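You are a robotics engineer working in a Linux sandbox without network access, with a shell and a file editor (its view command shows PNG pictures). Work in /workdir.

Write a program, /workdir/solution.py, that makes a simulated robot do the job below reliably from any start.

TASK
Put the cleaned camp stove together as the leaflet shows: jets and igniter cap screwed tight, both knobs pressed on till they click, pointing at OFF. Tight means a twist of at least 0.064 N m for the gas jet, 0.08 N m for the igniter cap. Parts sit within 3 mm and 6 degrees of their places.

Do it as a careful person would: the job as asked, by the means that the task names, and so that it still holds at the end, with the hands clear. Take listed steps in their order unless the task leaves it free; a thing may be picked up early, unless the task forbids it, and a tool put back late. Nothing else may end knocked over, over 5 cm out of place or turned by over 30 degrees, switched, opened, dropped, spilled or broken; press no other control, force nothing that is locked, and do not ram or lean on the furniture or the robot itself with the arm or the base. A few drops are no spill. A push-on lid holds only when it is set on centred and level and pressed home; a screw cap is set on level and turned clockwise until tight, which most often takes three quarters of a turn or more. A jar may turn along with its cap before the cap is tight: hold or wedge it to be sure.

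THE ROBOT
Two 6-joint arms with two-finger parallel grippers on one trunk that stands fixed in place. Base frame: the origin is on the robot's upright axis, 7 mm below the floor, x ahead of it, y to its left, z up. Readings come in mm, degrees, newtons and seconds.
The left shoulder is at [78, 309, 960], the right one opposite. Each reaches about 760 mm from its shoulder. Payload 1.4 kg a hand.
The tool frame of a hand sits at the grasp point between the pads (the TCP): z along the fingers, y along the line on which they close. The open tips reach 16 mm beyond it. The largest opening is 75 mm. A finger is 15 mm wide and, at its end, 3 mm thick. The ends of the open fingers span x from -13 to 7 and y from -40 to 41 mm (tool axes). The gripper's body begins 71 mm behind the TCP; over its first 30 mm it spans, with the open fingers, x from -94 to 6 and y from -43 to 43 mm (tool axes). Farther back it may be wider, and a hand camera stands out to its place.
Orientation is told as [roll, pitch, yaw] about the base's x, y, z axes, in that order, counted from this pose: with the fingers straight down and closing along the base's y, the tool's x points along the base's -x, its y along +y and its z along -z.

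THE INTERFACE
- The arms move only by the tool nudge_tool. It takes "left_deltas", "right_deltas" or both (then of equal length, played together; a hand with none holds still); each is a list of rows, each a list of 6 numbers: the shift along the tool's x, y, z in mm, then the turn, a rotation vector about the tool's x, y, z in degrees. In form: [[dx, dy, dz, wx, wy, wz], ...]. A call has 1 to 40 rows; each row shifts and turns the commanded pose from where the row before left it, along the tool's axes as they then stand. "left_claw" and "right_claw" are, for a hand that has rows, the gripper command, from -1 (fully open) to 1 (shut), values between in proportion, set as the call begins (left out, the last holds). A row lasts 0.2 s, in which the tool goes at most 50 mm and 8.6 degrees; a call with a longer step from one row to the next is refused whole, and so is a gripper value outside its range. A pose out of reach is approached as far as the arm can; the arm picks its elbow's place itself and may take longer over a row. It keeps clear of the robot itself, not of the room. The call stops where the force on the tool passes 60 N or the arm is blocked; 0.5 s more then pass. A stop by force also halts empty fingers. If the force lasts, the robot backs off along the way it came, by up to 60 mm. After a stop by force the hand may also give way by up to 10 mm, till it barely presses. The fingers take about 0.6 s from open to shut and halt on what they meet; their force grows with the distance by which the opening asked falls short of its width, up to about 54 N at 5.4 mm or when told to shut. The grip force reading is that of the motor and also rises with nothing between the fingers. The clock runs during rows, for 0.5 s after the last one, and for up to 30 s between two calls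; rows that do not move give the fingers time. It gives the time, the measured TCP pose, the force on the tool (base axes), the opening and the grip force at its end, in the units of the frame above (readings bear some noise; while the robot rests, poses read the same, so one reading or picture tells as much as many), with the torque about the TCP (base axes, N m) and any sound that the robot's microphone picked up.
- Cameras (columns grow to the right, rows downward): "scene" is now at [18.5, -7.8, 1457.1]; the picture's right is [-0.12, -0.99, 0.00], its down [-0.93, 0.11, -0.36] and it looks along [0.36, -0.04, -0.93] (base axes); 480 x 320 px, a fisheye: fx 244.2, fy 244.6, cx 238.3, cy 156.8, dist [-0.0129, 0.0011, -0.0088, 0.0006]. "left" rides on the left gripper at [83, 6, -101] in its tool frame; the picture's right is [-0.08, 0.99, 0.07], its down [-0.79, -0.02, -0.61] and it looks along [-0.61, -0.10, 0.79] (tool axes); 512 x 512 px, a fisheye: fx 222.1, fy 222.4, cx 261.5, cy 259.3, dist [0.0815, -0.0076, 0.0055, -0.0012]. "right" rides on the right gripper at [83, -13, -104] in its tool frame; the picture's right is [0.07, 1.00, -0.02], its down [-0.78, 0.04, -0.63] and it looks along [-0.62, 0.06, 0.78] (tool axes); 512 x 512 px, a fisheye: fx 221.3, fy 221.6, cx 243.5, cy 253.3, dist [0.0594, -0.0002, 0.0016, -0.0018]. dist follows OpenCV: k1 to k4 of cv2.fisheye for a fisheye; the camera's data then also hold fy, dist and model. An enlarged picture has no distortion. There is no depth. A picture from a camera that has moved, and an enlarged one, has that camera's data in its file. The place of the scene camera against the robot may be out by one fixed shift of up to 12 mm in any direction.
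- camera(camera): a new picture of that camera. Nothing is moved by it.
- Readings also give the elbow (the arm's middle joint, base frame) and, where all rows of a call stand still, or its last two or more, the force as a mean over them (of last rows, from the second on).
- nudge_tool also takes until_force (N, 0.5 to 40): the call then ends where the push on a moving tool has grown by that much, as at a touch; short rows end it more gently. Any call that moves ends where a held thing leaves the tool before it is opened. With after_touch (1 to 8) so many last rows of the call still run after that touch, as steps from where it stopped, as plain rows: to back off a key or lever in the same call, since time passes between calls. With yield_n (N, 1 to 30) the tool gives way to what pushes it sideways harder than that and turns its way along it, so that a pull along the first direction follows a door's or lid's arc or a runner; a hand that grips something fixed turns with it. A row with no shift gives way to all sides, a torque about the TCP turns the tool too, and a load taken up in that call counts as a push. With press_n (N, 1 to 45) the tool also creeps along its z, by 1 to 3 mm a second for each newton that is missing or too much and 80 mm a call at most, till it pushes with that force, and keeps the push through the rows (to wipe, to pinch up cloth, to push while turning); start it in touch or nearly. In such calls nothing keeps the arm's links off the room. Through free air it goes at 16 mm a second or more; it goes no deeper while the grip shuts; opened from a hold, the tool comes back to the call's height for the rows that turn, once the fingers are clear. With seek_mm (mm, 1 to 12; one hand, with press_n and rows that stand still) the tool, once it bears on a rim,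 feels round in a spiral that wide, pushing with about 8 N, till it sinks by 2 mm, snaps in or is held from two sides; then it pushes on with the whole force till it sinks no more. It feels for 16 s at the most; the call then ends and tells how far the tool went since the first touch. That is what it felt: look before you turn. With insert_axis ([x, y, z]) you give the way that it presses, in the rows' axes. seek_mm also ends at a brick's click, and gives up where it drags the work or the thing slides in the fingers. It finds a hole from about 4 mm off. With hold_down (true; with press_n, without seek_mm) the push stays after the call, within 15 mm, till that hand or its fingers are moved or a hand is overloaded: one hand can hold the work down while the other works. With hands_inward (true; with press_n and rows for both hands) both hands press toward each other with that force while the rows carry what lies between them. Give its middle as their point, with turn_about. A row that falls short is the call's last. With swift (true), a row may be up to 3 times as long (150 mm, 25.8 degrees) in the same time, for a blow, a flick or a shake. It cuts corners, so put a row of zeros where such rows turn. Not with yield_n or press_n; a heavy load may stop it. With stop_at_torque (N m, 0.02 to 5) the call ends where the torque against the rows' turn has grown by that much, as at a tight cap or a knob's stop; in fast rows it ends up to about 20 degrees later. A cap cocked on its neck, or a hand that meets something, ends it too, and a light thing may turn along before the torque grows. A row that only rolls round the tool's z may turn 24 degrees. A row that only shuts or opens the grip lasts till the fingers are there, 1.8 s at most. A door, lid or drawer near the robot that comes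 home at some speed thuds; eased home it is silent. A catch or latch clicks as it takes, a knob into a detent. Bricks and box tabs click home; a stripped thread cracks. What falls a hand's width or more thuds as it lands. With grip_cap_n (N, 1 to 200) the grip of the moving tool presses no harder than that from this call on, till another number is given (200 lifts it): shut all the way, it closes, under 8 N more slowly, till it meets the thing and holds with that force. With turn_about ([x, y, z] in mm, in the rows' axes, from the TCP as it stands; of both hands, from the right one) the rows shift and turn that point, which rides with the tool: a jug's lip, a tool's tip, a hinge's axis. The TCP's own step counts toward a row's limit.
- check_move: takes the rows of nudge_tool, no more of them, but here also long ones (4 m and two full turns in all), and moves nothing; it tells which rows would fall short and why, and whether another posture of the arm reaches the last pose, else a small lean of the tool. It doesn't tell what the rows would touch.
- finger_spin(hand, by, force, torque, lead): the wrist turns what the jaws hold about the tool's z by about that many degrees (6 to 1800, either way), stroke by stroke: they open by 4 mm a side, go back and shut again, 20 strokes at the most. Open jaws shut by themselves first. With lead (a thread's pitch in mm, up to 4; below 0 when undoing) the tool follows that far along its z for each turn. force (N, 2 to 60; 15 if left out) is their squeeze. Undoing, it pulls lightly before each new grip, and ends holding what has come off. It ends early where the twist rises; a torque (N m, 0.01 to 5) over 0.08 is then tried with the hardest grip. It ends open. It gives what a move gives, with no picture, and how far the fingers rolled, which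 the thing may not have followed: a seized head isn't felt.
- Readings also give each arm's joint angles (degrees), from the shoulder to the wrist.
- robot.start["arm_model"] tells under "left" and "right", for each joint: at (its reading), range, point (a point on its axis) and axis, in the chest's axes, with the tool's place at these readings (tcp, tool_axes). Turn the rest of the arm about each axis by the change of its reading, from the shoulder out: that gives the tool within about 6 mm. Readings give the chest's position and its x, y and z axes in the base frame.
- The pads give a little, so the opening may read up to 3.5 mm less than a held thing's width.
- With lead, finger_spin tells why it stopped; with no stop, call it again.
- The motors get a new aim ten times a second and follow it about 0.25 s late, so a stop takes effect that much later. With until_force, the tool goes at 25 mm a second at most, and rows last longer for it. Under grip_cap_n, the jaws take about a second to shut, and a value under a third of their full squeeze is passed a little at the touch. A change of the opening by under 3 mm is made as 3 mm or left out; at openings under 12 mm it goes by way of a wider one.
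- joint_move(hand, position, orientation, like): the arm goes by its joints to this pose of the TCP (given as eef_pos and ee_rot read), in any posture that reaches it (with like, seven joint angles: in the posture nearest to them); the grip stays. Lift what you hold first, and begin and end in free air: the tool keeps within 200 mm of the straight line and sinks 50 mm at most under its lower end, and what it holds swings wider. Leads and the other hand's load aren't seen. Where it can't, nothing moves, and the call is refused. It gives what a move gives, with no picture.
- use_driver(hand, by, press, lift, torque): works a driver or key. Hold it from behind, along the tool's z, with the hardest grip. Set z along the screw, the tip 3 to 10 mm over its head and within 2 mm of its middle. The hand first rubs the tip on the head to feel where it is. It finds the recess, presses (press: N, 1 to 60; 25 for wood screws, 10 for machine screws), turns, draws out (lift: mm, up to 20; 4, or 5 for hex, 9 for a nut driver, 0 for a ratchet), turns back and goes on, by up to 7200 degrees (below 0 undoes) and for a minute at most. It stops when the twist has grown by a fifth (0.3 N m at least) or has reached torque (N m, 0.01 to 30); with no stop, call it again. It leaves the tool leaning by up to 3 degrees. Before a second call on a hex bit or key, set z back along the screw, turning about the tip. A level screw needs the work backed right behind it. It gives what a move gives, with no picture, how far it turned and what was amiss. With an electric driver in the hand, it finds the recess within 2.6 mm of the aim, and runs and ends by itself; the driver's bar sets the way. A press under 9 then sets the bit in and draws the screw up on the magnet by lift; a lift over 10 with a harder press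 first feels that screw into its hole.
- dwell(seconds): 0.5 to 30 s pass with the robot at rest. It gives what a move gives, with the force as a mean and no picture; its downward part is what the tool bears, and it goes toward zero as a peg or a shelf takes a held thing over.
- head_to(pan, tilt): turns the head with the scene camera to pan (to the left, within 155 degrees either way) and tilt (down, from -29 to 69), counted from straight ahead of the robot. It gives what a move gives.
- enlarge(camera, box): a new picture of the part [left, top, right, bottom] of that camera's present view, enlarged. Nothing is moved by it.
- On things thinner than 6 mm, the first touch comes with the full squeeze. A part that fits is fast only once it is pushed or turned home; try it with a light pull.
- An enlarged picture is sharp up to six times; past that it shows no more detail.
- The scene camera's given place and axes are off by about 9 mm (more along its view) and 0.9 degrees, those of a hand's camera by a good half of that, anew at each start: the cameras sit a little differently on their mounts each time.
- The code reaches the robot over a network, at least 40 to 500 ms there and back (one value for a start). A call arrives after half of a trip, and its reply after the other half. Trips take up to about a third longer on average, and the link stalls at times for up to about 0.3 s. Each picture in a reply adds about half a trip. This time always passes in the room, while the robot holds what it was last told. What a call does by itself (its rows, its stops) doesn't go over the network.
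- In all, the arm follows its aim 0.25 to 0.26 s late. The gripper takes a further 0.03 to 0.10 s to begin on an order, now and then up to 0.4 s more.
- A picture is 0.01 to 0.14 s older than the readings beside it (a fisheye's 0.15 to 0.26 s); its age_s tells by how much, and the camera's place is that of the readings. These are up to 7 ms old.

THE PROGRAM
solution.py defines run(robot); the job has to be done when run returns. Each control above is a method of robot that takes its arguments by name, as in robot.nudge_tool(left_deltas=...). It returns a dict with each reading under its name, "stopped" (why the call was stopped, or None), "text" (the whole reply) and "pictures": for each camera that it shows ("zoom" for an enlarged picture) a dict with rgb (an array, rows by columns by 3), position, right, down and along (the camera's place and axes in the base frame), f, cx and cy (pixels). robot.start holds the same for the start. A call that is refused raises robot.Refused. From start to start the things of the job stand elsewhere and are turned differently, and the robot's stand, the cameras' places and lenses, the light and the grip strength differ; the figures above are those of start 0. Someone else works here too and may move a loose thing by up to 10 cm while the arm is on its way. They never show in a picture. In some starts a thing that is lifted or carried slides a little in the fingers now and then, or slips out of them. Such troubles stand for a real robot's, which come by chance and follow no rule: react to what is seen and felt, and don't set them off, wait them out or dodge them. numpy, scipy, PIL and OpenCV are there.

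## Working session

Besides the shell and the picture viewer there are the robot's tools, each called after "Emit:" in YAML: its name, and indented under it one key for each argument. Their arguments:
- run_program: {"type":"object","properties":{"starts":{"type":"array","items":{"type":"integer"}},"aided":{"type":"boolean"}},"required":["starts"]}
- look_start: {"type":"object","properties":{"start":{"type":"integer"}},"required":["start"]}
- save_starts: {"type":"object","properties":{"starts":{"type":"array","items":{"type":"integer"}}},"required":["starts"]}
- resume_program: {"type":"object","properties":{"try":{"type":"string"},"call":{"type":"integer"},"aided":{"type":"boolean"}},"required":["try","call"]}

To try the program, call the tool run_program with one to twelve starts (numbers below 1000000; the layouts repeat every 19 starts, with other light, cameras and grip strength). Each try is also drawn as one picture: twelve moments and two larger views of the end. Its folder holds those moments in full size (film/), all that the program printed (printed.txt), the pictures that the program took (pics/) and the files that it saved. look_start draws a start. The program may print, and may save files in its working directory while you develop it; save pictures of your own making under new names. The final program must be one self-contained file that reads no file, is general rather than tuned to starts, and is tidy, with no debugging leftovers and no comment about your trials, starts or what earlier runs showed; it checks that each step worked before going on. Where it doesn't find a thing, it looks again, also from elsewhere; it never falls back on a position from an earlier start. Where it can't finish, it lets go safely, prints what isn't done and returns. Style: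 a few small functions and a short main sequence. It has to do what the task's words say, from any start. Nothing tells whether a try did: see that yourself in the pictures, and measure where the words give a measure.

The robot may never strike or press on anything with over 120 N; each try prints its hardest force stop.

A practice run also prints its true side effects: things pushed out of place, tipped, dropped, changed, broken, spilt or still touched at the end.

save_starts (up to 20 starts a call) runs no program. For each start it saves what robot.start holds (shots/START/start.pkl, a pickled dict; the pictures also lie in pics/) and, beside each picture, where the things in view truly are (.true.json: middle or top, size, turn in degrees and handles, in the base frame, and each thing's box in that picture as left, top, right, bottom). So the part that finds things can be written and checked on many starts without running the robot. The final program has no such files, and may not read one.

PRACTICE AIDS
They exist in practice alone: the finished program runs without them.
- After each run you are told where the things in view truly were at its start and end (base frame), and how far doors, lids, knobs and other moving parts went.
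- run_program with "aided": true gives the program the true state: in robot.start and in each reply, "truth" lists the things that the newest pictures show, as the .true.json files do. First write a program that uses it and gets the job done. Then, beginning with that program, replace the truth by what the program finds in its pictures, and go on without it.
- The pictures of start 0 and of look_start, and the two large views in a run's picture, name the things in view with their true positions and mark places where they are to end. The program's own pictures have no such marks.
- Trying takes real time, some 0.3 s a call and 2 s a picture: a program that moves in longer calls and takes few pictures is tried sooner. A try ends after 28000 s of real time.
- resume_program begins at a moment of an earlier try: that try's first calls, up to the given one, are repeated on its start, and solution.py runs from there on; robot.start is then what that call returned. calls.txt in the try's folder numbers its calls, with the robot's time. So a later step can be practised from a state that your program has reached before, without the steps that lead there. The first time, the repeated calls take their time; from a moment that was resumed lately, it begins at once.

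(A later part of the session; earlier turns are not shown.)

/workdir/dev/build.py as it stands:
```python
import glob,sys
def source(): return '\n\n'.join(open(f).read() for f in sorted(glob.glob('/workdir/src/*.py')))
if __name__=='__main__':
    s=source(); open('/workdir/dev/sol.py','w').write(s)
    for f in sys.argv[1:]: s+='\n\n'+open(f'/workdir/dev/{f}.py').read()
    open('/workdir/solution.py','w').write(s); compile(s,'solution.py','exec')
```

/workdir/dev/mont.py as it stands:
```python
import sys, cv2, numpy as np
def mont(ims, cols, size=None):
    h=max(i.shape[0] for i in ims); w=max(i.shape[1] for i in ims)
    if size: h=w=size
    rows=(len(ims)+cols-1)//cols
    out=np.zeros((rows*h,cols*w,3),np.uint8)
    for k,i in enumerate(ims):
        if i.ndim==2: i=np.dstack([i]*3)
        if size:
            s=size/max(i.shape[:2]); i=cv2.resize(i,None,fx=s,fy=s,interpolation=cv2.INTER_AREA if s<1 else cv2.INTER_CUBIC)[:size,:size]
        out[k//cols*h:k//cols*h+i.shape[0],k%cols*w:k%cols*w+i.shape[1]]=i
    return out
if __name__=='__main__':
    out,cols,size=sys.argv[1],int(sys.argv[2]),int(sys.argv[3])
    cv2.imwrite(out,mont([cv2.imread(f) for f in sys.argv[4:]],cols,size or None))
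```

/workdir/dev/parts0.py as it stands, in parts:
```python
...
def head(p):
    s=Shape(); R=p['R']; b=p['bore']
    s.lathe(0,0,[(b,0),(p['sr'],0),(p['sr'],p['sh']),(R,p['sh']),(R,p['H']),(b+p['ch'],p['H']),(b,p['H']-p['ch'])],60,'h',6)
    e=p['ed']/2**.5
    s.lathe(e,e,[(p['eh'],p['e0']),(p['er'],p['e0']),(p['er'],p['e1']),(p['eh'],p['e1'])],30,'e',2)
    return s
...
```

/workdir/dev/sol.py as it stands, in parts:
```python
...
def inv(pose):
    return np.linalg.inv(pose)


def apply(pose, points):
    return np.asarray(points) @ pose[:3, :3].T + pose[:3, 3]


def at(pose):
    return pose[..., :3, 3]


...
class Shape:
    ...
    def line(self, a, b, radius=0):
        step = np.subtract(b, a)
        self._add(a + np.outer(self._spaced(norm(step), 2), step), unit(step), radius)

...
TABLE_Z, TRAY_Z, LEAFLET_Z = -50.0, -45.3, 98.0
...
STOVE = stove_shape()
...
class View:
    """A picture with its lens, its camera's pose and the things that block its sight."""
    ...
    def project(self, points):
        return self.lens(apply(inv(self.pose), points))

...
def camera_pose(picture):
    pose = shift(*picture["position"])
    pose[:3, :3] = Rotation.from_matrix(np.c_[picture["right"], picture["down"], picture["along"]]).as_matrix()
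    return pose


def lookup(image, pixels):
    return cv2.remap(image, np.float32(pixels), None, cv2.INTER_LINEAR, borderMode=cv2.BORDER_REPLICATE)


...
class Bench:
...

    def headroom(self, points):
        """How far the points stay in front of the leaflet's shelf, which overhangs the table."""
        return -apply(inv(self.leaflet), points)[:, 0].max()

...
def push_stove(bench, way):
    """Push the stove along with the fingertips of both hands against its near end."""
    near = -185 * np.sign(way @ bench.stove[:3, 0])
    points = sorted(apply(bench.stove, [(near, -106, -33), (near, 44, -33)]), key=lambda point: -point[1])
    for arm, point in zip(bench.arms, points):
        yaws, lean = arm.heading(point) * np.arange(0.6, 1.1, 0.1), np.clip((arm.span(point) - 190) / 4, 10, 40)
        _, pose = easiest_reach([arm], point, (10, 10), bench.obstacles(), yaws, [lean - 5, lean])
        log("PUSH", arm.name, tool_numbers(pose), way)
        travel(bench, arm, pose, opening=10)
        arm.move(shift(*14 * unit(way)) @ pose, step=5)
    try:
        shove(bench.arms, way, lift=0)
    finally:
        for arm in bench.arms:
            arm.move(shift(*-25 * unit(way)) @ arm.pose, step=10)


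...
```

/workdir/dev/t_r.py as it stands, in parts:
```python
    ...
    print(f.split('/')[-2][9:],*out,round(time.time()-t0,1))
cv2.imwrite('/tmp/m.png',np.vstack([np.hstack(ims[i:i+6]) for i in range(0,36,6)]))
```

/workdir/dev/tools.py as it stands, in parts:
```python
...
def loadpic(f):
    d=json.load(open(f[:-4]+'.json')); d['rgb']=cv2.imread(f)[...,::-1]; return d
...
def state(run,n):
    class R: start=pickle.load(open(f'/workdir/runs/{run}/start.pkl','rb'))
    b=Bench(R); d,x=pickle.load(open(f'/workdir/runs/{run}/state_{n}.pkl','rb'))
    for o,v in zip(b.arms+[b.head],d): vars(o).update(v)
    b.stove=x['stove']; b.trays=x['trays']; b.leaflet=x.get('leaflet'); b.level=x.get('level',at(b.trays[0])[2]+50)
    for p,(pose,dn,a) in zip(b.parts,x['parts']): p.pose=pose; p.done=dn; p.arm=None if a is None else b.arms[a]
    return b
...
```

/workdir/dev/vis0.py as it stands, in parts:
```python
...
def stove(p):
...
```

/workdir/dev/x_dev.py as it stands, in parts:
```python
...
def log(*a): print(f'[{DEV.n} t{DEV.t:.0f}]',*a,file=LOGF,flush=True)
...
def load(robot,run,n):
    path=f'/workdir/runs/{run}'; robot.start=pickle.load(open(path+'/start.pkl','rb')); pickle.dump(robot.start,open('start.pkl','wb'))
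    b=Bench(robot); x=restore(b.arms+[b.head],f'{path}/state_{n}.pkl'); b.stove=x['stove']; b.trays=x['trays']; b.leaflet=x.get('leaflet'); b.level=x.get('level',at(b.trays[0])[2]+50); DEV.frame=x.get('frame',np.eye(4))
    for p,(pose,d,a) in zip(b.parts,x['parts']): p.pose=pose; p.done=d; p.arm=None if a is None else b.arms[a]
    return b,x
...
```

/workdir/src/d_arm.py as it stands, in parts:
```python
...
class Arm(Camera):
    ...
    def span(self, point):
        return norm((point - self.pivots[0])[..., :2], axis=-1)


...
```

Emit:
run_program:
  starts: [40,41,43,45,47,48,49,55,56,42,53,57]
  aided: true

```text
start 40: the program ran to its end; ended at 1602 s after 749 calls; force stops 0; side effects: none; picture: runs/038_start40/film.png
truly, at the start (base frame, mm): camp stove middle [641.0, -65.0, 781.0], turned -162.0 degrees; small burner head middle [584.0, 240.0, 759.0], turned 65.0 degrees; small flame ring middle [514.0, 200.0, 759.0], turned -112.0 degrees; small burner cap middle [504.0, 296.0, 756.0], turned -90.0 degrees; pan support middle [717.0, 229.0, 775.0], turned 98.0 degrees; large burner head middle [558.0, -351.0, 759.0], turned -29.0 degrees; large flame ring middle [479.0, -447.0, 759.0], turned 29.0 degrees; large burner cap middle [480.0, -373.0, 756.0], turned -5.0 degrees; pan support middle [696.0, -362.0, 775.0], turned -85.0 degrees; gas knob middle [518.0, 134.0, 762.0], turned -89.0 degrees; gas jet middle [542.0, -277.0, 756.0], turned -20.0 degrees; gas knob middle [479.0, -265.0, 762.0], turned -165.0 degrees; igniter cap middle [552.0, 295.0, 758.0], turned -57.0 degrees; beige parts tray middle [609.0, -364.0, 750.0], turned -88.0 degrees
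truly, at the end (base frame, mm): camp stove middle [649.0, -62.0, 781.0], turned -166.0 degrees; small burner head middle [729.0, -66.0, 804.0], turned -167.0 degrees; small flame ring middle [732.0, -61.0, 818.0], turned -162.0 degrees; small burner cap middle [731.0, -61.0, 831.0], turned 154.0 degrees; pan support middle [572.0, -99.0, 820.0], turned 14.0 degrees; large burner head middle [570.0, -103.0, 804.0], turned -167.0 degrees; large flame ring middle [572.0, -100.0, 818.0], turned 111.0 degrees; large burner cap middle [572.0, -101.0, 831.0], turned 40.0 degrees; pan support middle [732.0, -61.0, 820.0], turned -77.0 degrees; gas knob middle [708.0, 42.0, 807.0], turned -165.0 degrees; gas knob middle [548.0, 3.0, 807.0], turned -166.0 degrees; igniter cap middle [628.0, 23.0, 803.0], turned -79.0 degrees; beige parts tray middle [609.0, -364.0, 750.0], turned -88.0 degrees

start 41: the program ran to its end; ended at 962 s after 596 calls; force stops 0; side effects: none; picture: runs/038_start41/film.png
truly, at the start (base frame, mm): camp stove middle [581.0, -14.0, 786.0], turned -93.0 degrees; small burner head middle [551.0, 266.0, 764.0], turned 75.0 degrees; small flame ring middle [456.0, 352.0, 764.0], turned 78.0 degrees; small burner cap middle [441.0, 285.0, 761.0], turned 79.0 degrees; pan support middle [677.0, 294.0, 780.0], turned -6.0 degrees; large burner head middle [509.0, -333.0, 764.0], turned -65.0 degrees; large flame ring middle [430.0, -295.0, 764.0], turned 116.0 degrees; large burner cap middle [418.0, -385.0, 761.0], turned 60.0 degrees; pan support middle [645.0, -322.0, 780.0], turned 72.0 degrees; gas jet middle [519.0, 224.0, 761.0], turned -73.0 degrees; gas knob middle [438.0, 215.0, 767.0], turned -107.0 degrees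; gas knob middle [430.0, -232.0, 767.0], turned -122.0 degrees; igniter cap middle [547.0, 357.0, 763.0], turned 129.0 degrees; beige parts tray middle [560.0, -324.0, 755.0], turned -93.0 degrees; beige parts tray middle [590.0, 295.0, 755.0], turned -93.0 degrees
truly, at the end (base frame, mm): camp stove middle [581.0, -14.0, 786.0], turned -93.0 degrees; small burner head middle [607.0, 63.0, 809.0], turned -93.0 degrees; small flame ring middle [604.0, 66.0, 823.0], turned 68.0 degrees; small burner cap middle [605.0, 66.0, 836.0], turned 56.0 degrees; pan support middle [604.0, 68.0, 825.0], turned -3.0 degrees; large burner head middle [597.0, -99.0, 809.0], turned -94.0 degrees; large flame ring middle [594.0, -96.0, 823.0], turned 116.0 degrees; large burner cap middle [593.0, -95.0, 836.0], turned 89.0 degrees; pan support middle [595.0, -96.0, 825.0], turned 86.0 degrees; gas knob middle [498.0, 73.0, 812.0], turned -95.0 degrees; gas knob middle [489.0, -90.0, 812.0], turned -93.0 degrees; igniter cap middle [493.0, -9.0, 809.0], turned 136.0 degrees; beige parts tray middle [560.0, -324.0, 755.0], turned -93.0 degrees; beige parts tray middle [590.0, 295.0, 755.0], turned -93.0 degrees

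start 43: the program ran to its end; ended at 1009 s after 589 calls; force stops 0; side effects: none; picture: runs/038_start43/film.png
truly, at the start (base frame, mm): camp stove middle [510.0, -77.0, 785.0], turned -92.0 degrees; small burner head middle [502.0, 211.0, 763.0], turned 7.0 degrees; small flame ring middle [414.0, 236.0, 763.0], turned 69.0 degrees; small burner cap middle [400.0, 297.0, 760.0], turned -167.0 degrees; pan support middle [603.0, 199.0, 779.0], turned 175.0 degrees; large burner head middle [499.0, -381.0, 763.0], turned 109.0 degrees; large flame ring middle [414.0, -453.0, 763.0], turned 57.0 degrees; large burner cap middle [397.0, -355.0, 760.0], turned 35.0 degrees; pan support middle [627.0, -368.0, 779.0], turned 97.0 degrees; gas jet middle [485.0, 157.0, 760.0], turned 105.0 degrees; gas knob middle [399.0, 147.0, 766.0], turned 52.0 degrees; gas knob middle [391.0, -287.0, 766.0], turned -101.0 degrees; igniter cap middle [504.0, 289.0, 762.0], turned 19.0 degrees; beige parts tray middle [528.0, -385.0, 754.0], turned -92.0 degrees; beige parts tray middle [535.0, 232.0, 754.0], turned -92.0 degrees
truly, at the end (base frame, mm): camp stove middle [509.0, -76.0, 785.0], turned -92.0 degrees; small burner head middle [534.0, 0.0, 808.0], turned -92.0 degrees; small flame ring middle [530.0, 4.0, 822.0], turned 74.0 degrees; small burner cap middle [529.0, 4.0, 835.0], turned 162.0 degrees; pan support middle [530.0, 6.0, 824.0], turned 178.0 degrees; large burner head middle [527.0, -162.0, 808.0], turned -93.0 degrees; large flame ring middle [523.0, -159.0, 822.0], turned 98.0 degrees; large burner cap middle [523.0, -159.0, 835.0], turned 45.0 degrees; pan support middle [524.0, -160.0, 824.0], turned 88.0 degrees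; gas knob middle [425.0, 9.0, 811.0], turned -93.0 degrees; gas knob middle [418.0, -155.0, 811.0], turned -92.0 degrees; igniter cap middle [422.0, -73.0, 808.0], turned 15.0 degrees; beige parts tray middle [528.0, -385.0, 754.0], turned -92.0 degrees; beige parts tray middle [535.0, 232.0, 754.0], turned -92.0 degrees

start 45: the program ran to its end; ended at 1110 s after 547 calls; force stops 0; side effects: none; picture: runs/038_start45/film.png
truly, at the start (base frame, mm): camp stove middle [546.0, 122.0, 781.0], turned -85.0 degrees; small burner head middle [474.0, 434.0, 758.0], turned 64.0 degrees; small flame ring middle [421.0, 392.0, 759.0], turned -120.0 degrees; small burner cap middle [387.0, 481.0, 756.0], turned -43.0 degrees; pan support middle [599.0, 393.0, 775.0], turned -101.0 degrees; large burner head middle [548.0, -207.0, 758.0], turned 163.0 degrees; large flame ring middle [471.0, -180.0, 759.0], turned -89.0 degrees; large burner cap middle [446.0, -275.0, 756.0], turned 82.0 degrees; pan support middle [660.0, -170.0, 775.0], turned 101.0 degrees; gas knob middle [392.0, 330.0, 761.0], turned -119.0 degrees; gas jet middle [521.0, -93.0, 756.0], turned 19.0 degrees; gas knob middle [435.0, -114.0, 761.0], turned -9.0 degrees; igniter cap middle [465.0, 516.0, 758.0], turned 82.0 degrees; beige parts tray middle [523.0, 428.0, 750.0], turned -85.0 degrees; beige parts tray middle [581.0, -190.0, 750.0], turned -88.0 degrees
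truly, at the end (base frame, mm): camp stove middle [546.0, 122.0, 781.0], turned -85.0 degrees; small burner head middle [561.0, 202.0, 803.0], turned -86.0 degrees; small flame ring middle [556.0, 205.0, 818.0], turned -153.0 degrees; small burner cap middle [556.0, 205.0, 831.0], turned -84.0 degrees; pan support middle [557.0, 204.0, 820.0], turned -85.0 degrees; large burner head middle [574.0, 39.0, 803.0], turned -84.0 degrees; large flame ring middle [571.0, 43.0, 818.0], turned -102.0 degrees; large burner cap middle [571.0, 43.0, 831.0], turned 153.0 degrees; pan support middle [570.0, 41.0, 820.0], turned 95.0 degrees; gas knob middle [451.0, 196.0, 807.0], turned -86.0 degrees; gas knob middle [465.0, 33.0, 807.0], turned -85.0 degrees; igniter cap middle [458.0, 114.0, 803.0], turned 14.0 degrees; beige parts tray middle [523.0, 428.0, 750.0], turned -85.0 degrees

start 47: the program ran to its end; ended at 1542 s after 713 calls; force stops 0; side effects: none; picture: runs/038_start47/film.png
truly, at the start (base frame, mm): camp stove middle [537.0, 55.0, 789.0], turned 179.0 degrees; small burner head middle [493.0, 328.0, 766.0], turned 19.0 degrees; small flame ring middle [431.0, 342.0, 767.0], turned 164.0 degrees; small burner cap middle [403.0, 422.0, 763.0], turned -68.0 degrees; pan support middle [628.0, 325.0, 783.0], turned 89.0 degrees; large burner head middle [467.0, -224.0, 766.0], turned 89.0 degrees; large flame ring middle [392.0, -266.0, 767.0], turned -159.0 degrees; large burner cap middle [396.0, -186.0, 763.0], turned 6.0 degrees; pan support middle [613.0, -244.0, 783.0], turned 58.0 degrees; gas jet middle [514.0, 271.0, 764.0], turned 7.0 degrees; gas knob middle [399.0, 276.0, 769.0], turned -123.0 degrees; gas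 jet middle [480.0, -153.0, 764.0], turned 116.0 degrees; gas knob middle [409.0, -119.0, 769.0], turned 106.0 degrees; igniter cap middle [513.0, 423.0, 766.0], turned -70.0 degrees; beige parts tray middle [529.0, -239.0, 758.0], turned -101.0 degrees; beige parts tray middle [540.0, 362.0, 758.0], turned -91.0 degrees
truly, at the end (base frame, mm): camp stove middle [536.0, 54.0, 789.0], turned 178.0 degrees; small burner head middle [613.0, 29.0, 811.0], turned 178.0 degrees; small flame ring middle [618.0, 33.0, 826.0], turned -174.0 degrees; small burner cap middle [618.0, 32.0, 838.0], turned -90.0 degrees; pan support middle [617.0, 33.0, 828.0], turned 89.0 degrees; large burner head middle [450.0, 34.0, 811.0], turned 179.0 degrees; large flame ring middle [453.0, 37.0, 826.0], turned -120.0 degrees; large burner cap middle [453.0, 36.0, 838.0], turned 46.0 degrees; pan support middle [454.0, 37.0, 828.0], turned 88.0 degrees; gas knob middle [620.0, 139.0, 814.0], turned 178.0 degrees; gas knob middle [456.0, 144.0, 814.0], turned 177.0 degrees; igniter cap middle [538.0, 141.0, 811.0], turned -127.0 degrees; beige parts tray middle [540.0, 362.0, 758.0], turned -91.0 degrees; beige parts tray middle [530.0, -238.0, 758.0], turned -102.0 degrees
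truly, parts that move: mash mill crank turns from 0 (shut) to 360 (open) degrees: -0 at the start, -0 to -0 on the way, -0 at the end

start 48: the program ran to its end; ended at 1935 s after 900 calls; force stops 0; side effects: none; picture: runs/038_start48/film.png
truly, at the start (base frame, mm): camp stove middle [624.0, -59.0, 793.0], turned 1.0 degrees; small burner head middle [514.0, 254.0, 771.0], turned -8.0 degrees; small flame ring middle [432.0, 335.0, 771.0], turned 110.0 degrees; small burner cap middle [451.0, 270.0, 768.0], turned 175.0 degrees; pan support middle [650.0, 238.0, 787.0], turned -117.0 degrees; large burner head middle [572.0, -327.0, 771.0], turned -2.0 degrees; large flame ring middle [485.0, -314.0, 771.0], turned 71.0 degrees; large burner cap middle [496.0, -394.0, 768.0], turned -122.0 degrees; pan support middle [685.0, -337.0, 787.0], turned -12.0 degrees; gas jet middle [535.0, 189.0, 768.0], turned 22.0 degrees; gas knob middle [453.0, 175.0, 774.0], turned 49.0 degrees; gas knob middle [470.0, -237.0, 774.0], turned -153.0 degrees; igniter cap middle [515.0, 321.0, 770.0], turned 138.0 degrees; beige parts tray middle [574.0, 255.0, 762.0], turned -92.0 degrees
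truly, at the end (base frame, mm): camp stove middle [500.0, -53.0, 793.0], turned 3.0 degrees; small burner head middle [420.0, -34.0, 813.0], turned 2.0 degrees; small flame ring middle [416.0, -37.0, 828.0], turned 6.0 degrees; small burner cap middle [415.0, -36.0, 840.0], turned 151.0 degrees; pan support middle [415.0, -37.0, 830.0], turned -177.0 degrees; large burner head middle [583.0, -26.0, 817.0], turned 2.0 degrees; large flame ring middle [580.0, -28.0, 831.0], turned 95.0 degrees; large burner cap middle [580.0, -27.0, 844.0], turned -87.0 degrees; pan support middle [579.0, -29.0, 833.0], turned 3.0 degrees; gas knob middle [380.0, -142.0, 819.0], turned 3.0 degrees; gas knob middle [586.0, -136.0, 824.0], turned 1.0 degrees; igniter cap middle [504.0, -140.0, 818.0], turned -148.0 degrees; beige parts tray middle [600.0, -332.0, 762.0], turned -91.0 degrees; beige parts tray middle [575.0, 256.0, 762.0], turned -92.0 degrees
Stopped because the stove is not where it was expected. Not put on: small gas knob.

start 49: the program ran to its end; ended at 939 s after 512 calls; force stops 0; side effects: none; picture: runs/038_start49/film.png
truly, at the start (base frame, mm): camp stove middle [513.0, 18.0, 781.0], turned -85.0 degrees; small burner head middle [515.0, 296.0, 759.0], turned 147.0 degrees; small flame ring middle [429.0, 293.0, 759.0], turned -103.0 degrees; small burner cap middle [409.0, 410.0, 756.0], turned 125.0 degrees; pan support middle [638.0, 349.0, 775.0], turned 90.0 degrees; large burner head middle [535.0, -303.0, 759.0], turned -47.0 degrees; large flame ring middle [426.0, -277.0, 759.0], turned 55.0 degrees; large burner cap middle [471.0, -355.0, 756.0], turned 176.0 degrees; pan support middle [658.0, -258.0, 775.0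], turned 105.0 degrees; gas knob middle [450.0, 228.0, 762.0], turned -17.0 degrees; gas jet middle [496.0, -216.0, 756.0], turned 102.0 degrees; gas knob middle [440.0, -196.0, 762.0], turned -177.0 degrees; igniter cap middle [484.0, 408.0, 758.0], turned 4.0 degrees; beige parts tray middle [551.0, 334.0, 750.0], turned -84.0 degrees; beige parts tray middle [568.0, -286.0, 750.0], turned -84.0 degrees
truly, at the end (base frame, mm): camp stove middle [513.0, 18.0, 781.0], turned -85.0 degrees; small burner head middle [529.0, 98.0, 804.0], turned -83.0 degrees; small flame ring middle [525.0, 102.0, 818.0], turned -133.0 degrees; small burner cap middle [526.0, 102.0, 831.0], turned 24.0 degrees; pan support middle [524.0, 102.0, 820.0], turned 95.0 degrees; large burner head middle [542.0, -65.0, 804.0], turned -84.0 degrees; large flame ring middle [539.0, -62.0, 818.0], turned 54.0 degrees; large burner cap middle [538.0, -62.0, 831.0], turned -155.0 degrees; pan support middle [539.0, -62.0, 820.0], turned 95.0 degrees; gas knob middle [419.0, 92.0, 807.0], turned -85.0 degrees; gas knob middle [433.0, -71.0, 807.0], turned -85.0 degrees; igniter cap middle [426.0, 10.0, 803.0], turned 15.0 degrees; beige parts tray middle [551.0, 334.0, 750.0], turned -84.0 degrees; beige parts tray middle [568.0, -286.0, 750.0], turned -84.0 degrees

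start 55: the program ran to its end; ended at 1216 s after 719 calls; force stops 0; side effects: none; picture: runs/038_start55/film.png
truly, at the start (base frame, mm): camp stove middle [579.0, 29.0, 791.0], turned -93.0 degrees; small burner head middle [546.0, 335.0, 769.0], turned -11.0 degrees; small flame ring middle [477.0, 323.0, 769.0], turned -175.0 degrees; small burner cap middle [475.0, 420.0, 766.0], turned -26.0 degrees; pan support middle [673.0, 307.0, 785.0], turned 173.0 degrees; large burner head middle [518.0, -271.0, 769.0], turned 132.0 degrees; large flame ring middle [445.0, -340.0, 769.0], turned 108.0 degrees; large burner cap middle [423.0, -266.0, 766.0], turned 89.0 degrees; pan support middle [646.0, -261.0, 785.0], turned -22.0 degrees; gas knob middle [465.0, 270.0, 772.0], turned 50.0 degrees; gas jet middle [524.0, -160.0, 766.0], turned -150.0 degrees; gas knob middle [451.0, -169.0, 772.0], turned -160.0 degrees; igniter cap middle [569.0, 432.0, 768.0], turned 169.0 degrees; beige parts tray middle [560.0, -276.0, 760.0], turned -93.0 degrees; beige parts tray middle [604.0, 338.0, 760.0], turned -95.0 degrees
truly, at the end (base frame, mm): camp stove middle [576.0, 30.0, 791.0], turned -93.0 degrees; small burner head middle [602.0, 107.0, 814.0], turned -94.0 degrees; small flame ring middle [599.0, 111.0, 828.0], turned 129.0 degrees; small burner cap middle [600.0, 112.0, 841.0], turned -54.0 degrees; pan support middle [599.0, 112.0, 830.0], turned 177.0 degrees; large burner head middle [593.0, -55.0, 814.0], turned -91.0 degrees; large flame ring middle [591.0, -52.0, 828.0], turned 145.0 degrees; large burner cap middle [591.0, -52.0, 841.0], turned 119.0 degrees; pan support middle [590.0, -52.0, 830.0], turned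 -2.0 degrees; gas knob middle [493.0, 117.0, 817.0], turned -94.0 degrees; gas knob middle [485.0, -47.0, 817.0], turned -94.0 degrees; igniter cap middle [489.0, 35.0, 813.0], turned 173.0 degrees; beige parts tray middle [560.0, -276.0, 760.0], turned -93.0 degrees; beige parts tray middle [604.0, 338.0, 760.0], turned -95.0 degrees

start 56: the program ran to its end; ended at 1007 s after 608 calls; force stops 0; side effects: none; picture: runs/038_start56/film.png
truly, at the start (base frame, mm): camp stove middle [555.0, -57.0, 784.0], turned -88.0 degrees; small burner head middle [491.0, 249.0, 762.0], turned 93.0 degrees; small flame ring middle [436.0, 317.0, 762.0], turned 84.0 degrees; small burner cap middle [442.0, 214.0, 759.0], turned -132.0 degrees; pan support middle [639.0, 222.0, 778.0], turned -73.0 degrees; large burner head middle [518.0, -372.0, 762.0], turned -7.0 degrees; large flame ring middle [431.0, -350.0, 762.0], turned 52.0 degrees; large burner cap middle [465.0, -436.0, 759.0], turned -171.0 degrees; pan support middle [662.0, -363.0, 778.0], turned 76.0 degrees; gas jet middle [517.0, 158.0, 759.0], turned 10.0 degrees; gas knob middle [409.0, 170.0, 765.0], turned 111.0 degrees; gas knob middle [445.0, -271.0, 765.0], turned -53.0 degrees; igniter cap middle [495.0, 348.0, 761.0], turned 24.0 degrees; beige parts tray middle [553.0, 252.0, 753.0], turned -88.0 degrees; beige parts tray middle [574.0, -367.0, 753.0], turned -88.0 degrees
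truly, at the end (base frame, mm): camp stove middle [554.0, -58.0, 784.0], turned -88.0 degrees; small burner head middle [575.0, 21.0, 807.0], turned -88.0 degrees; small flame ring middle [571.0, 24.0, 821.0], turned 47.0 degrees; small burner cap middle [572.0, 23.0, 834.0], turned 168.0 degrees; pan support middle [570.0, 25.0, 823.0], turned -88.0 degrees; large burner head middle [578.0, -142.0, 807.0], turned -88.0 degrees; large flame ring middle [574.0, -140.0, 821.0], turned 57.0 degrees; large burner cap middle [574.0, -140.0, 834.0], turned -155.0 degrees; pan support middle [575.0, -140.0, 823.0], turned 92.0 degrees; gas knob middle [464.0, 22.0, 810.0], turned -86.0 degrees; gas knob middle [469.0, -142.0, 810.0], turned -89.0 degrees; igniter cap middle [466.0, -60.0, 806.0], turned -56.0 degrees; beige parts tray middle [573.0, -367.0, 753.0], turned -88.0 degrees; beige parts tray middle [553.0, 252.0, 753.0], turned -88.0 degrees

start 42: the program ran to its end; ended at 1186 s after 699 calls; force stops 0; side effects: none; picture: runs/038_start42/film.png
truly, at the start (base frame, mm): camp stove middle [538.0, 92.0, 789.0], turned 1.0 degrees; small burner head middle [464.0, 335.0, 767.0], turned 14.0 degrees; small flame ring middle [369.0, 429.0, 767.0], turned -147.0 degrees; small burner cap middle [402.0, 323.0, 764.0], turned 111.0 degrees; pan support middle [610.0, 326.0, 783.0], turned -84.0 degrees; large burner head middle [503.0, -223.0, 767.0], turned 14.0 degrees; large flame ring middle [421.0, -315.0, 767.0], turned -117.0 degrees; large burner cap middle [386.0, -238.0, 764.0], turned 162.0 degrees; pan support middle [608.0, -243.0, 783.0], turned -9.0 degrees; gas jet middle [461.0, 257.0, 764.0], turned 114.0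 degrees; gas knob middle [369.0, 282.0, 770.0], turned -91.0 degrees; gas jet middle [462.0, -152.0, 764.0], turned -42.0 degrees; gas knob middle [409.0, -184.0, 770.0], turned -26.0 degrees; igniter cap middle [485.0, 429.0, 766.0], turned 13.0 degrees; beige parts tray middle [512.0, 362.0, 758.0], turned -87.0 degrees; beige parts tray middle [530.0, -247.0, 758.0], turned -86.0 degrees
truly, at the end (base frame, mm): camp stove middle [488.0, 82.0, 789.0], turned 0.0 degrees; small burner head middle [409.0, 104.0, 812.0], turned -1.0 degrees; small flame ring middle [405.0, 100.0, 826.0], turned -141.0 degrees; small burner cap middle [404.0, 101.0, 839.0], turned 99.0 degrees; pan support middle [570.0, 101.0, 828.0], turned -90.0 degrees; large burner head middle [572.0, 104.0, 812.0], turned 0.0 degrees; large flame ring middle [570.0, 100.0, 826.0], turned 16.0 degrees; large burner cap middle [570.0, 99.0, 839.0], turned -122.0 degrees; pan support middle [406.0, 100.0, 828.0], turned 90.0 degrees; gas knob middle [570.0, -5.0, 815.0], turned 5.0 degrees; gas knob middle [409.0, -184.0, 770.0], turned -26.0 degrees; igniter cap middle [488.0, -6.0, 811.0], turned -10.0 degrees; beige parts tray middle [512.0, 362.0, 758.0], turned -87.0 degrees; beige parts tray middle [529.0, -247.0, 758.0], turned -86.0 degrees
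Stopped because the large gas knob is not where it was expected. Not put on: small gas knob, large gas knob.

start 53: the program ran to its end; ended at 1384 s after 756 calls; force stops 0; side effects: none; picture: runs/038_start53/film.png
truly, at the start (base frame, mm): camp stove middle [613.0, -76.0, 781.0], turned -177.0 degrees; small burner head middle [548.0, 233.0, 758.0], turned 50.0 degrees; small flame ring middle [462.0, 311.0, 759.0], turned 96.0 degrees; small burner cap middle [488.0, 199.0, 756.0], turned 91.0 degrees; pan support middle [688.0, 232.0, 775.0], turned -161.0 degrees; large burner head middle [526.0, -345.0, 758.0], turned -129.0 degrees; large flame ring middle [431.0, -343.0, 759.0], turned -172.0 degrees; large burner cap middle [460.0, -415.0, 756.0], turned -52.0 degrees; pan support middle [650.0, -343.0, 775.0], turned -108.0 degrees; gas jet middle [589.0, 117.0, 756.0], turned 7.0 degrees; gas knob middle [492.0, 130.0, 761.0], turned 49.0 degrees; gas jet middle [512.0, -288.0, 756.0], turned 105.0 degrees; gas knob middle [432.0, -275.0, 761.0], turned -113.0 degrees; igniter cap middle [581.0, 289.0, 758.0], turned -100.0 degrees; beige parts tray middle [574.0, -358.0, 750.0], turned -93.0 degrees
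truly, at the end (base frame, mm): camp stove middle [625.0, -78.0, 781.0], turned 177.0 degrees; small burner head middle [702.0, -105.0, 803.0], turned 176.0 degrees; small flame ring middle [707.0, -100.0, 818.0], turned 15.0 degrees; small burner cap middle [708.0, -100.0, 831.0], turned 51.0 degrees; pan support middle [542.0, -93.0, 820.0], turned 178.0 degrees; large burner head middle [539.0, -96.0, 803.0], turned 176.0 degrees; large flame ring middle [543.0, -94.0, 818.0], turned -134.0 degrees; large burner cap middle [543.0, -94.0, 831.0], turned -12.0 degrees; pan support middle [705.0, -100.0, 820.0], turned -93.0 degrees; gas knob middle [547.0, 13.0, 807.0], turned 177.0 degrees; gas knob middle [711.0, 5.0, 807.0], turned 177.0 degrees; igniter cap middle [629.0, 9.0, 803.0], turned -129.0 degrees; beige parts tray middle [574.0, -358.0, 750.0], turned -93.0 degrees

start 57: the program ran to its end; ended at 1351 s after 815 calls; force stops 0; side effects: none; picture: runs/038_start57/film.png
truly, at the start (base frame, mm): camp stove middle [572.0, -49.0, 795.0], turned 13.0 degrees; small burner head middle [567.0, 199.0, 772.0], turned -14.0 degrees; small flame ring middle [473.0, 224.0, 773.0], turned 39.0 degrees; small burner cap middle [457.0, 306.0, 770.0], turned 98.0 degrees; pan support middle [689.0, 214.0, 789.0], turned 104.0 degrees; large burner head middle [528.0, -342.0, 772.0], turned 40.0 degrees; large flame ring middle [444.0, -347.0, 773.0], turned -77.0 degrees; large burner cap middle [418.0, -458.0, 770.0], turned 165.0 degrees; pan support middle [657.0, -346.0, 789.0], turned -174.0 degrees; gas jet middle [535.0, 154.0, 770.0], turned -117.0 degrees; gas knob middle [458.0, 129.0, 775.0], turned -42.0 degrees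; gas knob middle [419.0, -276.0, 775.0], turned 147.0 degrees; igniter cap middle [532.0, 295.0, 772.0], turned -23.0 degrees; beige parts tray middle [560.0, -370.0, 764.0], turned -92.0 degrees
truly, at the end (base frame, mm): camp stove middle [541.0, -48.0, 795.0], turned 13.0 degrees; small burner head middle [459.0, -44.0, 817.0], turned 13.0 degrees; small flame ring middle [456.0, -48.0, 832.0], turned -32.0 degrees; small burner cap middle [456.0, -48.0, 845.0], turned 127.0 degrees; pan support middle [456.0, -48.0, 834.0], turned 13.0 degrees; large burner head middle [619.0, -8.0, 817.0], turned 12.0 degrees; large flame ring middle [617.0, -11.0, 832.0], turned -21.0 degrees; large burner cap middle [618.0, -11.0, 845.0], turned -98.0 degrees; pan support middle [616.0, -12.0, 834.0], turned -167.0 degrees; gas knob middle [480.0, -152.0, 820.0], turned 12.0 degrees; gas knob middle [640.0, -116.0, 820.0], turned 14.0 degrees; igniter cap middle [560.0, -134.0, 817.0], turned -3.0 degrees; beige parts tray middle [559.0, -370.0, 764.0], turned -92.0 degrees
```

```bash
cd /workdir && cat > dev/S2 <<'E'
#!/bin/bash
# S2 run-prefix : troubles only
for d in /workdir/runs/$1*; do echo == $(basename $d) "hovers $(grep -c hover $d/log.txt) stopovers $(grep -c STOPOVER $d/log.txt)"; grep "TROUBLE\|TEXT\|REFUSED" $d/log.txt | grep -v "heard: snap$" | sed 's/  */ /g; s/; the commanded pose is now the measured one//; s/ TEXT nudge_tool//; s/ t[0-9]*\]/]/; s/ hand out of reach, approached as far as the arm can//' | cut -c1-140; done
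E
chmod +x dev/S2; dev/S2 038; dev/T 038 | tr '\n' ';'
```

```text
== 038_start40 hovers 16 stopovers 5
[456] stopped in row 4 (right hand): the held thing left the tool
[457] TROUBLE stopped in row 4 (right hand): the held thing left the tool
== 038_start41 hovers 13 stopovers 1
[311] TROUBLE the small burner cap is not where it was expected
[394] stopped in row 4 (left hand): the held thing left the tool
[395] TROUBLE stopped in row 4 (left hand): the held thing left the tool
== 038_start42 hovers 16 stopovers 4
[607] TROUBLE the large gas knob sits badly
[639] TROUBLE the right arm is too soft for this force
[662] TROUBLE the large gas knob is not where it was expected
[679] TROUBLE the large gas knob is not where it was expected
[696] TROUBLE the large gas knob is not where it was expected
== 038_start43 hovers 16 stopovers 1
[163] stopped in row 4 (right hand): the held thing left the tool
[420] stopped in row 1 (left hand): the held thing left the tool
[427] TROUBLE the igniter cap sits badly
[457] stopped in row 19 (right hand): the held thing left the tool
[460] stopped in row 16 (right hand): the held thing left the tool
[469] stopped in row 16 (right hand): the held thing left the tool
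[487] stopped in row 5 (right hand): the held thing left the tool
== 038_start45 hovers 14 stopovers 1
[452] stopped in row 5 (left hand): the held thing left the tool
[460] stopped in row 6 (left hand): the held thing left the tool
== 038_start47 hovers 27 stopovers 2
[188] stopped in row 5 (right hand): the held thing left the tool
[198] stopped in row 6 (right hand): the held thing left the tool
[236] stopped in row 6 (left hand): the held thing left the tool
[237] TROUBLE stopped in row 6 (left hand): the held thing left the tool
[331] TROUBLE the small burner head does not drop into its place
[594] stopped in row 5 (left hand): the held thing left the tool
== 038_start48 hovers 27 stopovers 2
[264] TROUBLE the small burner head is not where it was expected
[583] TROUBLE the stove is not where it was expected
[641] TROUBLE the stove is not where it was expected
[745] TROUBLE the small gas knob sits badly
[774] heard: pop
[782] TROUBLE the stove is not where it was expected
[819] TROUBLE the stove is not where it was expected
[858] TROUBLE the stove is not where it was expected
[892] TROUBLE the stove is not where it was expected
== 038_start49 hovers 13 stopovers 1
[89] stopped in row 6 (right hand): the held thing left the tool
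== 038_start53 hovers 16 stopovers 5
[308] TROUBLE the small flame ring is not where it was expected
[611] TROUBLE the small gas knob sits badly
[648] heard: pop
== 038_start55 hovers 28 stopovers 2
[313] TROUBLE the large burner head does not drop into its place
[343] TROUBLE the large burner head is not where it was expected
[378] TROUBLE the stove is not where it was expected
== 038_start56 hovers 13 stopovers 2
[46] TROUBLE the large gas jet is not where it was expected
[123] stopped in row 4 (right hand): the held thing left the tool
[131] stopped in row 4 (right hand): the held thing left the tool
[224] stopped in row 6 (right hand): the held thing left the tool
[225] TROUBLE stopped in row 6 (right hand): the held thing left the tool
[504] stopped in row 5 (left hand): the held thing left the tool
== 038_start57 hovers 16 stopovers 5
[138] TROUBLE the fingers do not get round the large gas jet
[402] TROUBLE the large burner cap is not where it was expected
[498] TROUBLE the large pan support is not where it was expected
[539] TROUBLE the large pan support sits badly
[682] stopped in row 5 (right hand): the held thing left the tool
[758] TROUBLE the small gas knob sits badly
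038_start40 0 0 0 ;038_start41 0 0 0 ;038_start42 0 0 -1 ;038_start43 0 0 0 0 ;038_start45 1 0 3 ;038_start47 0 41 0 ;038_start48 0 0 0 ;038_start49 0 0 -1 ;038_start53 0 0 0 ;038_start55 1 0 0 ;038_start56 0 -1 0 ;038_start57 0 0 0 ;
```

```bash
cd /workdir && grep "PULL\|shove\|ANCHOR\|PLAN" runs/038_start48/log.txt | sed 's/  */ /g; s/\[ /[/g; s/ \]/]/g; s/ M \[[^F]*/ /g' | cut -c1-150; grep "trace_stove\|attempt" runs/038_start48/log.txt | awk '{printf "%s:%s ", substr($1,2), $5}'
```

```text
[7 t5] ('ANCHOR', array([-19.96, -11.82, 9.77, 0. , 0. , -0.64]))
[42 t96] PULL right [556.67 -33.35 812.59 0. -30. 30.] [-118. 0. 0.]
[49 t113] shove 4 [-1.58 1.55 2.49] F [11.1 -1.1 -4.9] 
[50 t115] shove 6.0 [-3.77 0.99 1.88] F [7.5 -1.7 -6.] 
[51 t117] shove 7.9 [-7.36 0.8 2.09] F [9.9 -0.6 -6.1] 
[52 t119] shove 9.6 [-16.02 0.69 2.18] F [11.9 0.3 -4.6] 
[53 t121] shove 10.6 [-26.8 0.32 2.4] F [14.5 1.3 -5.4] 
[54 t122] shove 11.2 [-40.16 -0.12 2.32] F [13.1 0.5 -5.2] 
[55 t124] shove 11.5 [-54.32 -0.36 2.35] F [12.9 0.5 -4.1] 
[56 t126] shove 11.6 [-69.36 -0.93 2.27] F [12.2 0.1 -3.3] 
[57 t128] shove 11.6 [-83.5 -0.97 2.] F [12.5 -1. -3.7] 
[58 t130] shove 11.7 [-97.45 -1.2 2.32] F [12. -0.9 -4.8] 
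[59 t132] shove 11.9 [-113.17 -0.75 2.26] F [13. -1.3 -5.4] 
[60 t134] shove 11.8 [-127.51 0.14 2.11] F [11.4 0.9 -4.4] 
[116 t227] PLAN large gas jet right 4.7 4.7 [569. -242. 773. -0. -40. 9.] HOME [596. -25. 822. 0. -40. 43.]
[178 t384] PLAN small gas jet left 6.1 6.1 [551. 202. 773. 0. -15. -2.] HOME [437. -28. 826. 1. -15. -27.]
[233 t534] PLAN large burner head right 3.5 3.5 [584. -321. 773. -0. -35. 19.] HOME [597. -21. 819. 0. -35. 24.]
[260 t595] PLAN small burner head left 4.0 4.0 [524. 263. 773. 0. -20. 13.] HOME [435. -29. 822. 0. -20. 23.]
[286 t621] PLAN small burner head left 4.0 4.0 [538. 226. 773. -0. -20. 12.] HOME [435. -32. 819. 0. -20. 23.]
[306 t675] PLAN large flame ring right 3.5 3.5 [500. -304. 776. -0. -35. 0.] HOME [597. -21. 837. 0. -35. 24.]
[329 t717] PLAN small flame ring left 2.7 2.7 [447. 347. 776. 0. -15. 8.] HOME [438. -26. 839. 0. -15. -97.]
[352 t767] PLAN large burner cap right 3.6 3.6 [511. -383. 771. 0. -35. -11.] HOME [597. -22. 848. -0. -35. 24.]
[393 t840] PLAN small burner cap left 2.0 2.0 [466. 282. 771. -0. -15. -2.] HOME [435. -27. 849. 0. -15. -26.]
[420 t890] PLAN large pan support right 3.6 3.6 [652. -313. 795. -0. -35. -11.] HOME [547. -22. 841. -0. -35. 4.]
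[443 t942] PLAN small pan support left 3.2 3.2 [620. 276. 795. 0. -25. -27.] HOME [434. 25. 844. 0. -25. -87.]
[472 t1006] PLAN igniter cap left inf 6.8 [528. 335. 773. 0. -25. 8.] STOPOVER [388. -133. 820. 0. -25. -30.]
[488 t1048] PLAN igniter cap right 3.6 3.6 [389. -134. 820. -0. -10. -20.] HOME [526. -128. 823. -1. -8. 94.]
[545 t1200] PLAN large gas knob right 11.0 8.4 [491. -226. 770. 0. 0. -72.] STOPOVER [399. -135. 817. 0. 0. 80.]
[561 t1245] PLAN large gas knob right 5.7 5.7 [397. -142. 818. 0. -35. 70.] HOME [603. -128. 822. -2. -34. 75.]
[603 t1317] PLAN large gas knob right 5.7 5.7 [609. -125. 816. -0. -40. 63.] HOME [603. -126. 816. 0. -40. 63.]
[657 t1430] PLAN large gas knob right 5.6 5.6 [607. -132. 816. -0. -40. 63.] HOME [602. -132. 816. 0. -40. 63.]
[705 t1553] PLAN small gas knob right 7.6 7.6 [466. 181. 771. 0. -40. 48.] HOME [434. -135. 820. -1. -41. 5.]
[764 t1664] PLAN small gas knob right 3.0 3.0 [444. -130. 817. 0. -15. 88.] HOME [442. -131. 816. 0. -15. 83.]
[801 t1733] PLAN small gas knob right 2.9 2.9 [445. -130. 817. 0. -15. 84.] HOME [442. -131. 816. 0. -15. 83.]
[838 t1804] PLAN small gas knob right 2.9 2.9 [445. -130. 817. -0. -15. 84.] HOME [442. -131. 816. 0. -15. 83.]
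[877 t1876] PLAN small gas knob right 2.9 2.9 [444. -130. 817. 0. -15. 84.] HOME [442. -131. 816. 0. -15. 83.]
45:0.57 45:0.57 45:0.57 129:0.54 129:0.54 129:0.54 132:0.56 132:0.56 132:0.56 174:0.60 174:0.60 174:0.60 178:0.58 178:0.58 178:0.58 192:0.60 195:0.59 195:0.59 195:0.59 229:0.60 229:0.60 229:0.60 233:0.59 233:0.59 233:0.59 253:0.60 253:0.39 253:0.60 256:0.59 256:0.59 256:0.59 260:0.61 299:0.62 302:0.65 306:0.64 322:0.64 325:0.63 329:0.59 329:0.58 329:0.58 345:0.61 348:0.60 348:0.59 348:0.60 352:0.62 368:0.58 368:0.58 368:0.58 371:0.62 374:0.62 377:0.60 380:0.58 380:0.43 380:0.58 383:0.62 386:0.60 389:0.62 393:0.56 393:0.52 393:0.56 407:0.60 410:0.63 413:0.61 416:0.65 420:0.61 436:0.64 439:0.59 439:0.59 439:0.59 443:0.60 443:0.60 443:0.60 459:0.62 462:0.57 462:0.57 462:0.60 465:0.63 468:0.64 472:0.55 472:0.55 472:0.58 504:0.57 504:0.58 504:0.56 507:0.58 507:0.59 507:0.58 541:0.69 545:0.65 576:0.48 576:0.53 576:0.54 579:0.53 579:0.53 579:0.56 583:0.46 583:0.51 583:0.46 622:0.49 622:0.56 622:0.55 625:0.54 625:0.54 625:0.56 628:0.53 628:0.55 628:0.50 631:0.56 631:0.56 631:0.57 634:0.52 634:0.54 634:0.50 637:0.53 637:0.52 637:0.52 641:0.44 641:0.51 641:0.43 674:0.50 674:0.56 674:0.53 677:0.53 677:0.53 677:0.58 680:0.53 680:0.55 680:0.53 683:0.55 683:0.56 683:0.56 686:0.57 686:0.57 686:0.56 689:0.54 689:0.54 689:0.56 693:0.50 693:0.52 693:0.53 705:0.54 705:0.64 705:0.57 724:0.55 724:0.59 724:0.60 727:0.66 731:0.63 745:0.64 779:0.46 779:0.49 779:0.53 782:0.39 782:0.45 782:0.41 816:0.48 816:0.50 816:0.54 819:0.41 819:0.45 819:0.43 855:0.46 855:0.48 855:0.52 858:0.40 858:0.46 858:0.42 892:0.46 892:0.48 892:0.49 
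```

View /workdir/runs/038_start48/film.png

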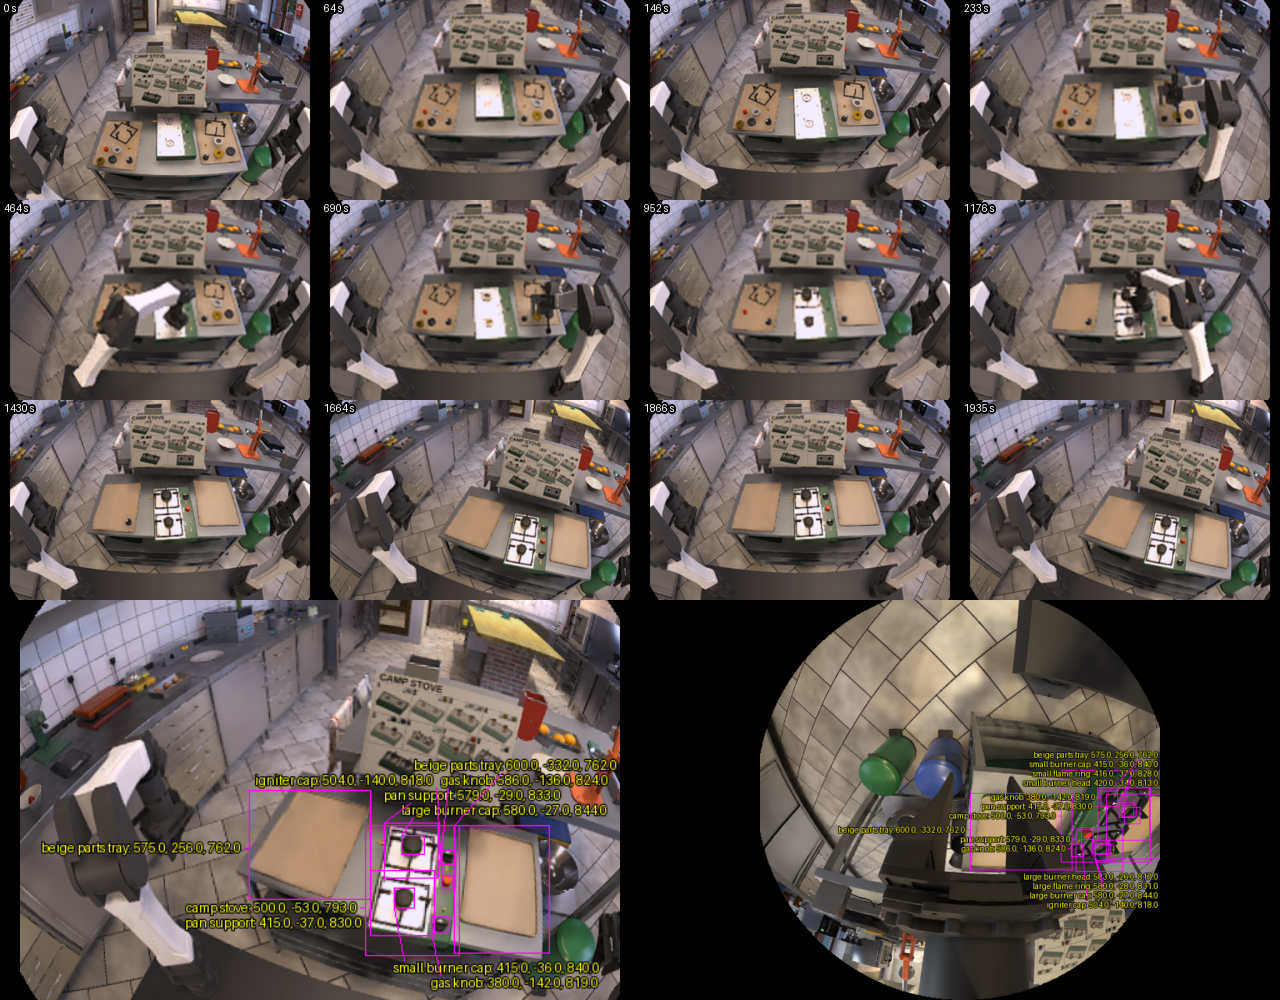

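```bash
cd /workdir/dev && cat > t_x.py <<'E'
from tools import *
ims=[]
for run in ['038_start57','038_start40','038_start42','038_start47','038_start48','038_start53']:
    n=min(int(f.split('_')[-1][:-4]) for f in glob.glob(f'/workdir/runs/{run}/state_*.pkl'))
    b=state(run,n); x=pickle.load(open(f'/workdir/runs/{run}/state_{n}.pkl','rb'))[1]; Fr=x['frame']
    fs=sorted(glob.glob(f'/workdir/runs/{run}/pics/*zoom.png')); 
    pic=loadpic(fs[0]); v=View(pic,Fr@b.head.correction@camera_pose(pic))
    S=Fr@b.stove; z=at(S)[2]+TABLE_Z
    X,Y=np.meshgrid(np.arange(860,260,-2.),at(S)[1]+np.arange(400,-400,-2.),indexing='ij')
    uv=v.project(np.c_[X.ravel(),Y.ravel(),np.full(X.size,z)]).reshape(*X.shape,2)
    im=np.uint8(lookup(v.rgb,uv))[...,::-1].copy()
    for gx in range(300,451,50):
        r=(860-gx)//2; cv2.line(im,(150,r),(250,r),(0,0,255),1); cv2.putText(im,str(gx),(252,r+4),0,.35,(0,255,255))
    cv2.putText(im,run,(3,12),0,.45,(0,255,255)); ims.append(im)
    homes=np.array([at(b.stove@p.home) for p in b.parts if p.screwed]); sup=np.concatenate([apply(b.stove@p.home,p.shape.skin) for p in b.parts])
    print(run,'stove',at(S),'near end',apply(S,STOVE.skin)[:,0].min().round(),'leaflet',at(Fr@b.leaflet),'headroom',b.headroom(sup).round(),'span',np.min([a.span(homes) for a in b.arms],0).max().round(),'true span',np.min([a.span(apply(Fr,homes)) for a in b.arms],0).max().round(),'base span',np.min([a.span(apply(inv(a.base),homes)) for a in b.arms],0).max().round(), 'trays',[at(Fr@t)[0].round() for t in b.trays])
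cv2.imwrite('/tmp/m.png',np.vstack([np.hstack(ims[:3]),np.hstack(ims[3:])]))
E
python3 t_x.py
```

```text
038_start57 stove [537.31 -30.47 807.  ] near end 361.0 leaflet [733.06 -55.49 905.  ] headroom 38.0 span 613.0 true span 627.0 base span 627.0 trays [np.float64(594.0), np.float64(561.0)]
038_start40 stove [559.28 -90.48 793.  ] near end 369.0 leaflet [769.34 -40.63 891.01] headroom 56.0 span 605.0 true span 622.0 base span 606.0 trays [np.float64(616.0), np.float64(609.0)]
038_start42 stove [493.2  109.92 801.  ] near end 324.0 leaflet [682.78  75.3  899.  ] headroom 40.0 span 545.0 true span 547.0 base span 549.0 trays [np.float64(515.0), np.float64(522.0)]
038_start47 stove [536.68  36.7  801.  ] near end 371.0 leaflet [697.81  65.54 898.99] headroom 12.0 span 605.0 true span 618.0 base span 611.0 trays [np.float64(536.0), np.float64(529.0)]
038_start48 stove [500.16 -36.38 805.  ] near end 332.0 leaflet [731.82 -29.58 903.01] headroom 79.0 span 610.0 true span 587.0 base span 588.0 trays [np.float64(573.0), np.float64(592.0)]
038_start53 stove [ 554.06 -100.04  793.  ] near end 389.0 leaflet [754.32 -49.85 891.01] headroom 49.0 span 612.0 true span 610.0 base span 619.0 trays [np.float64(613.0), np.float64(573.0)]
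```

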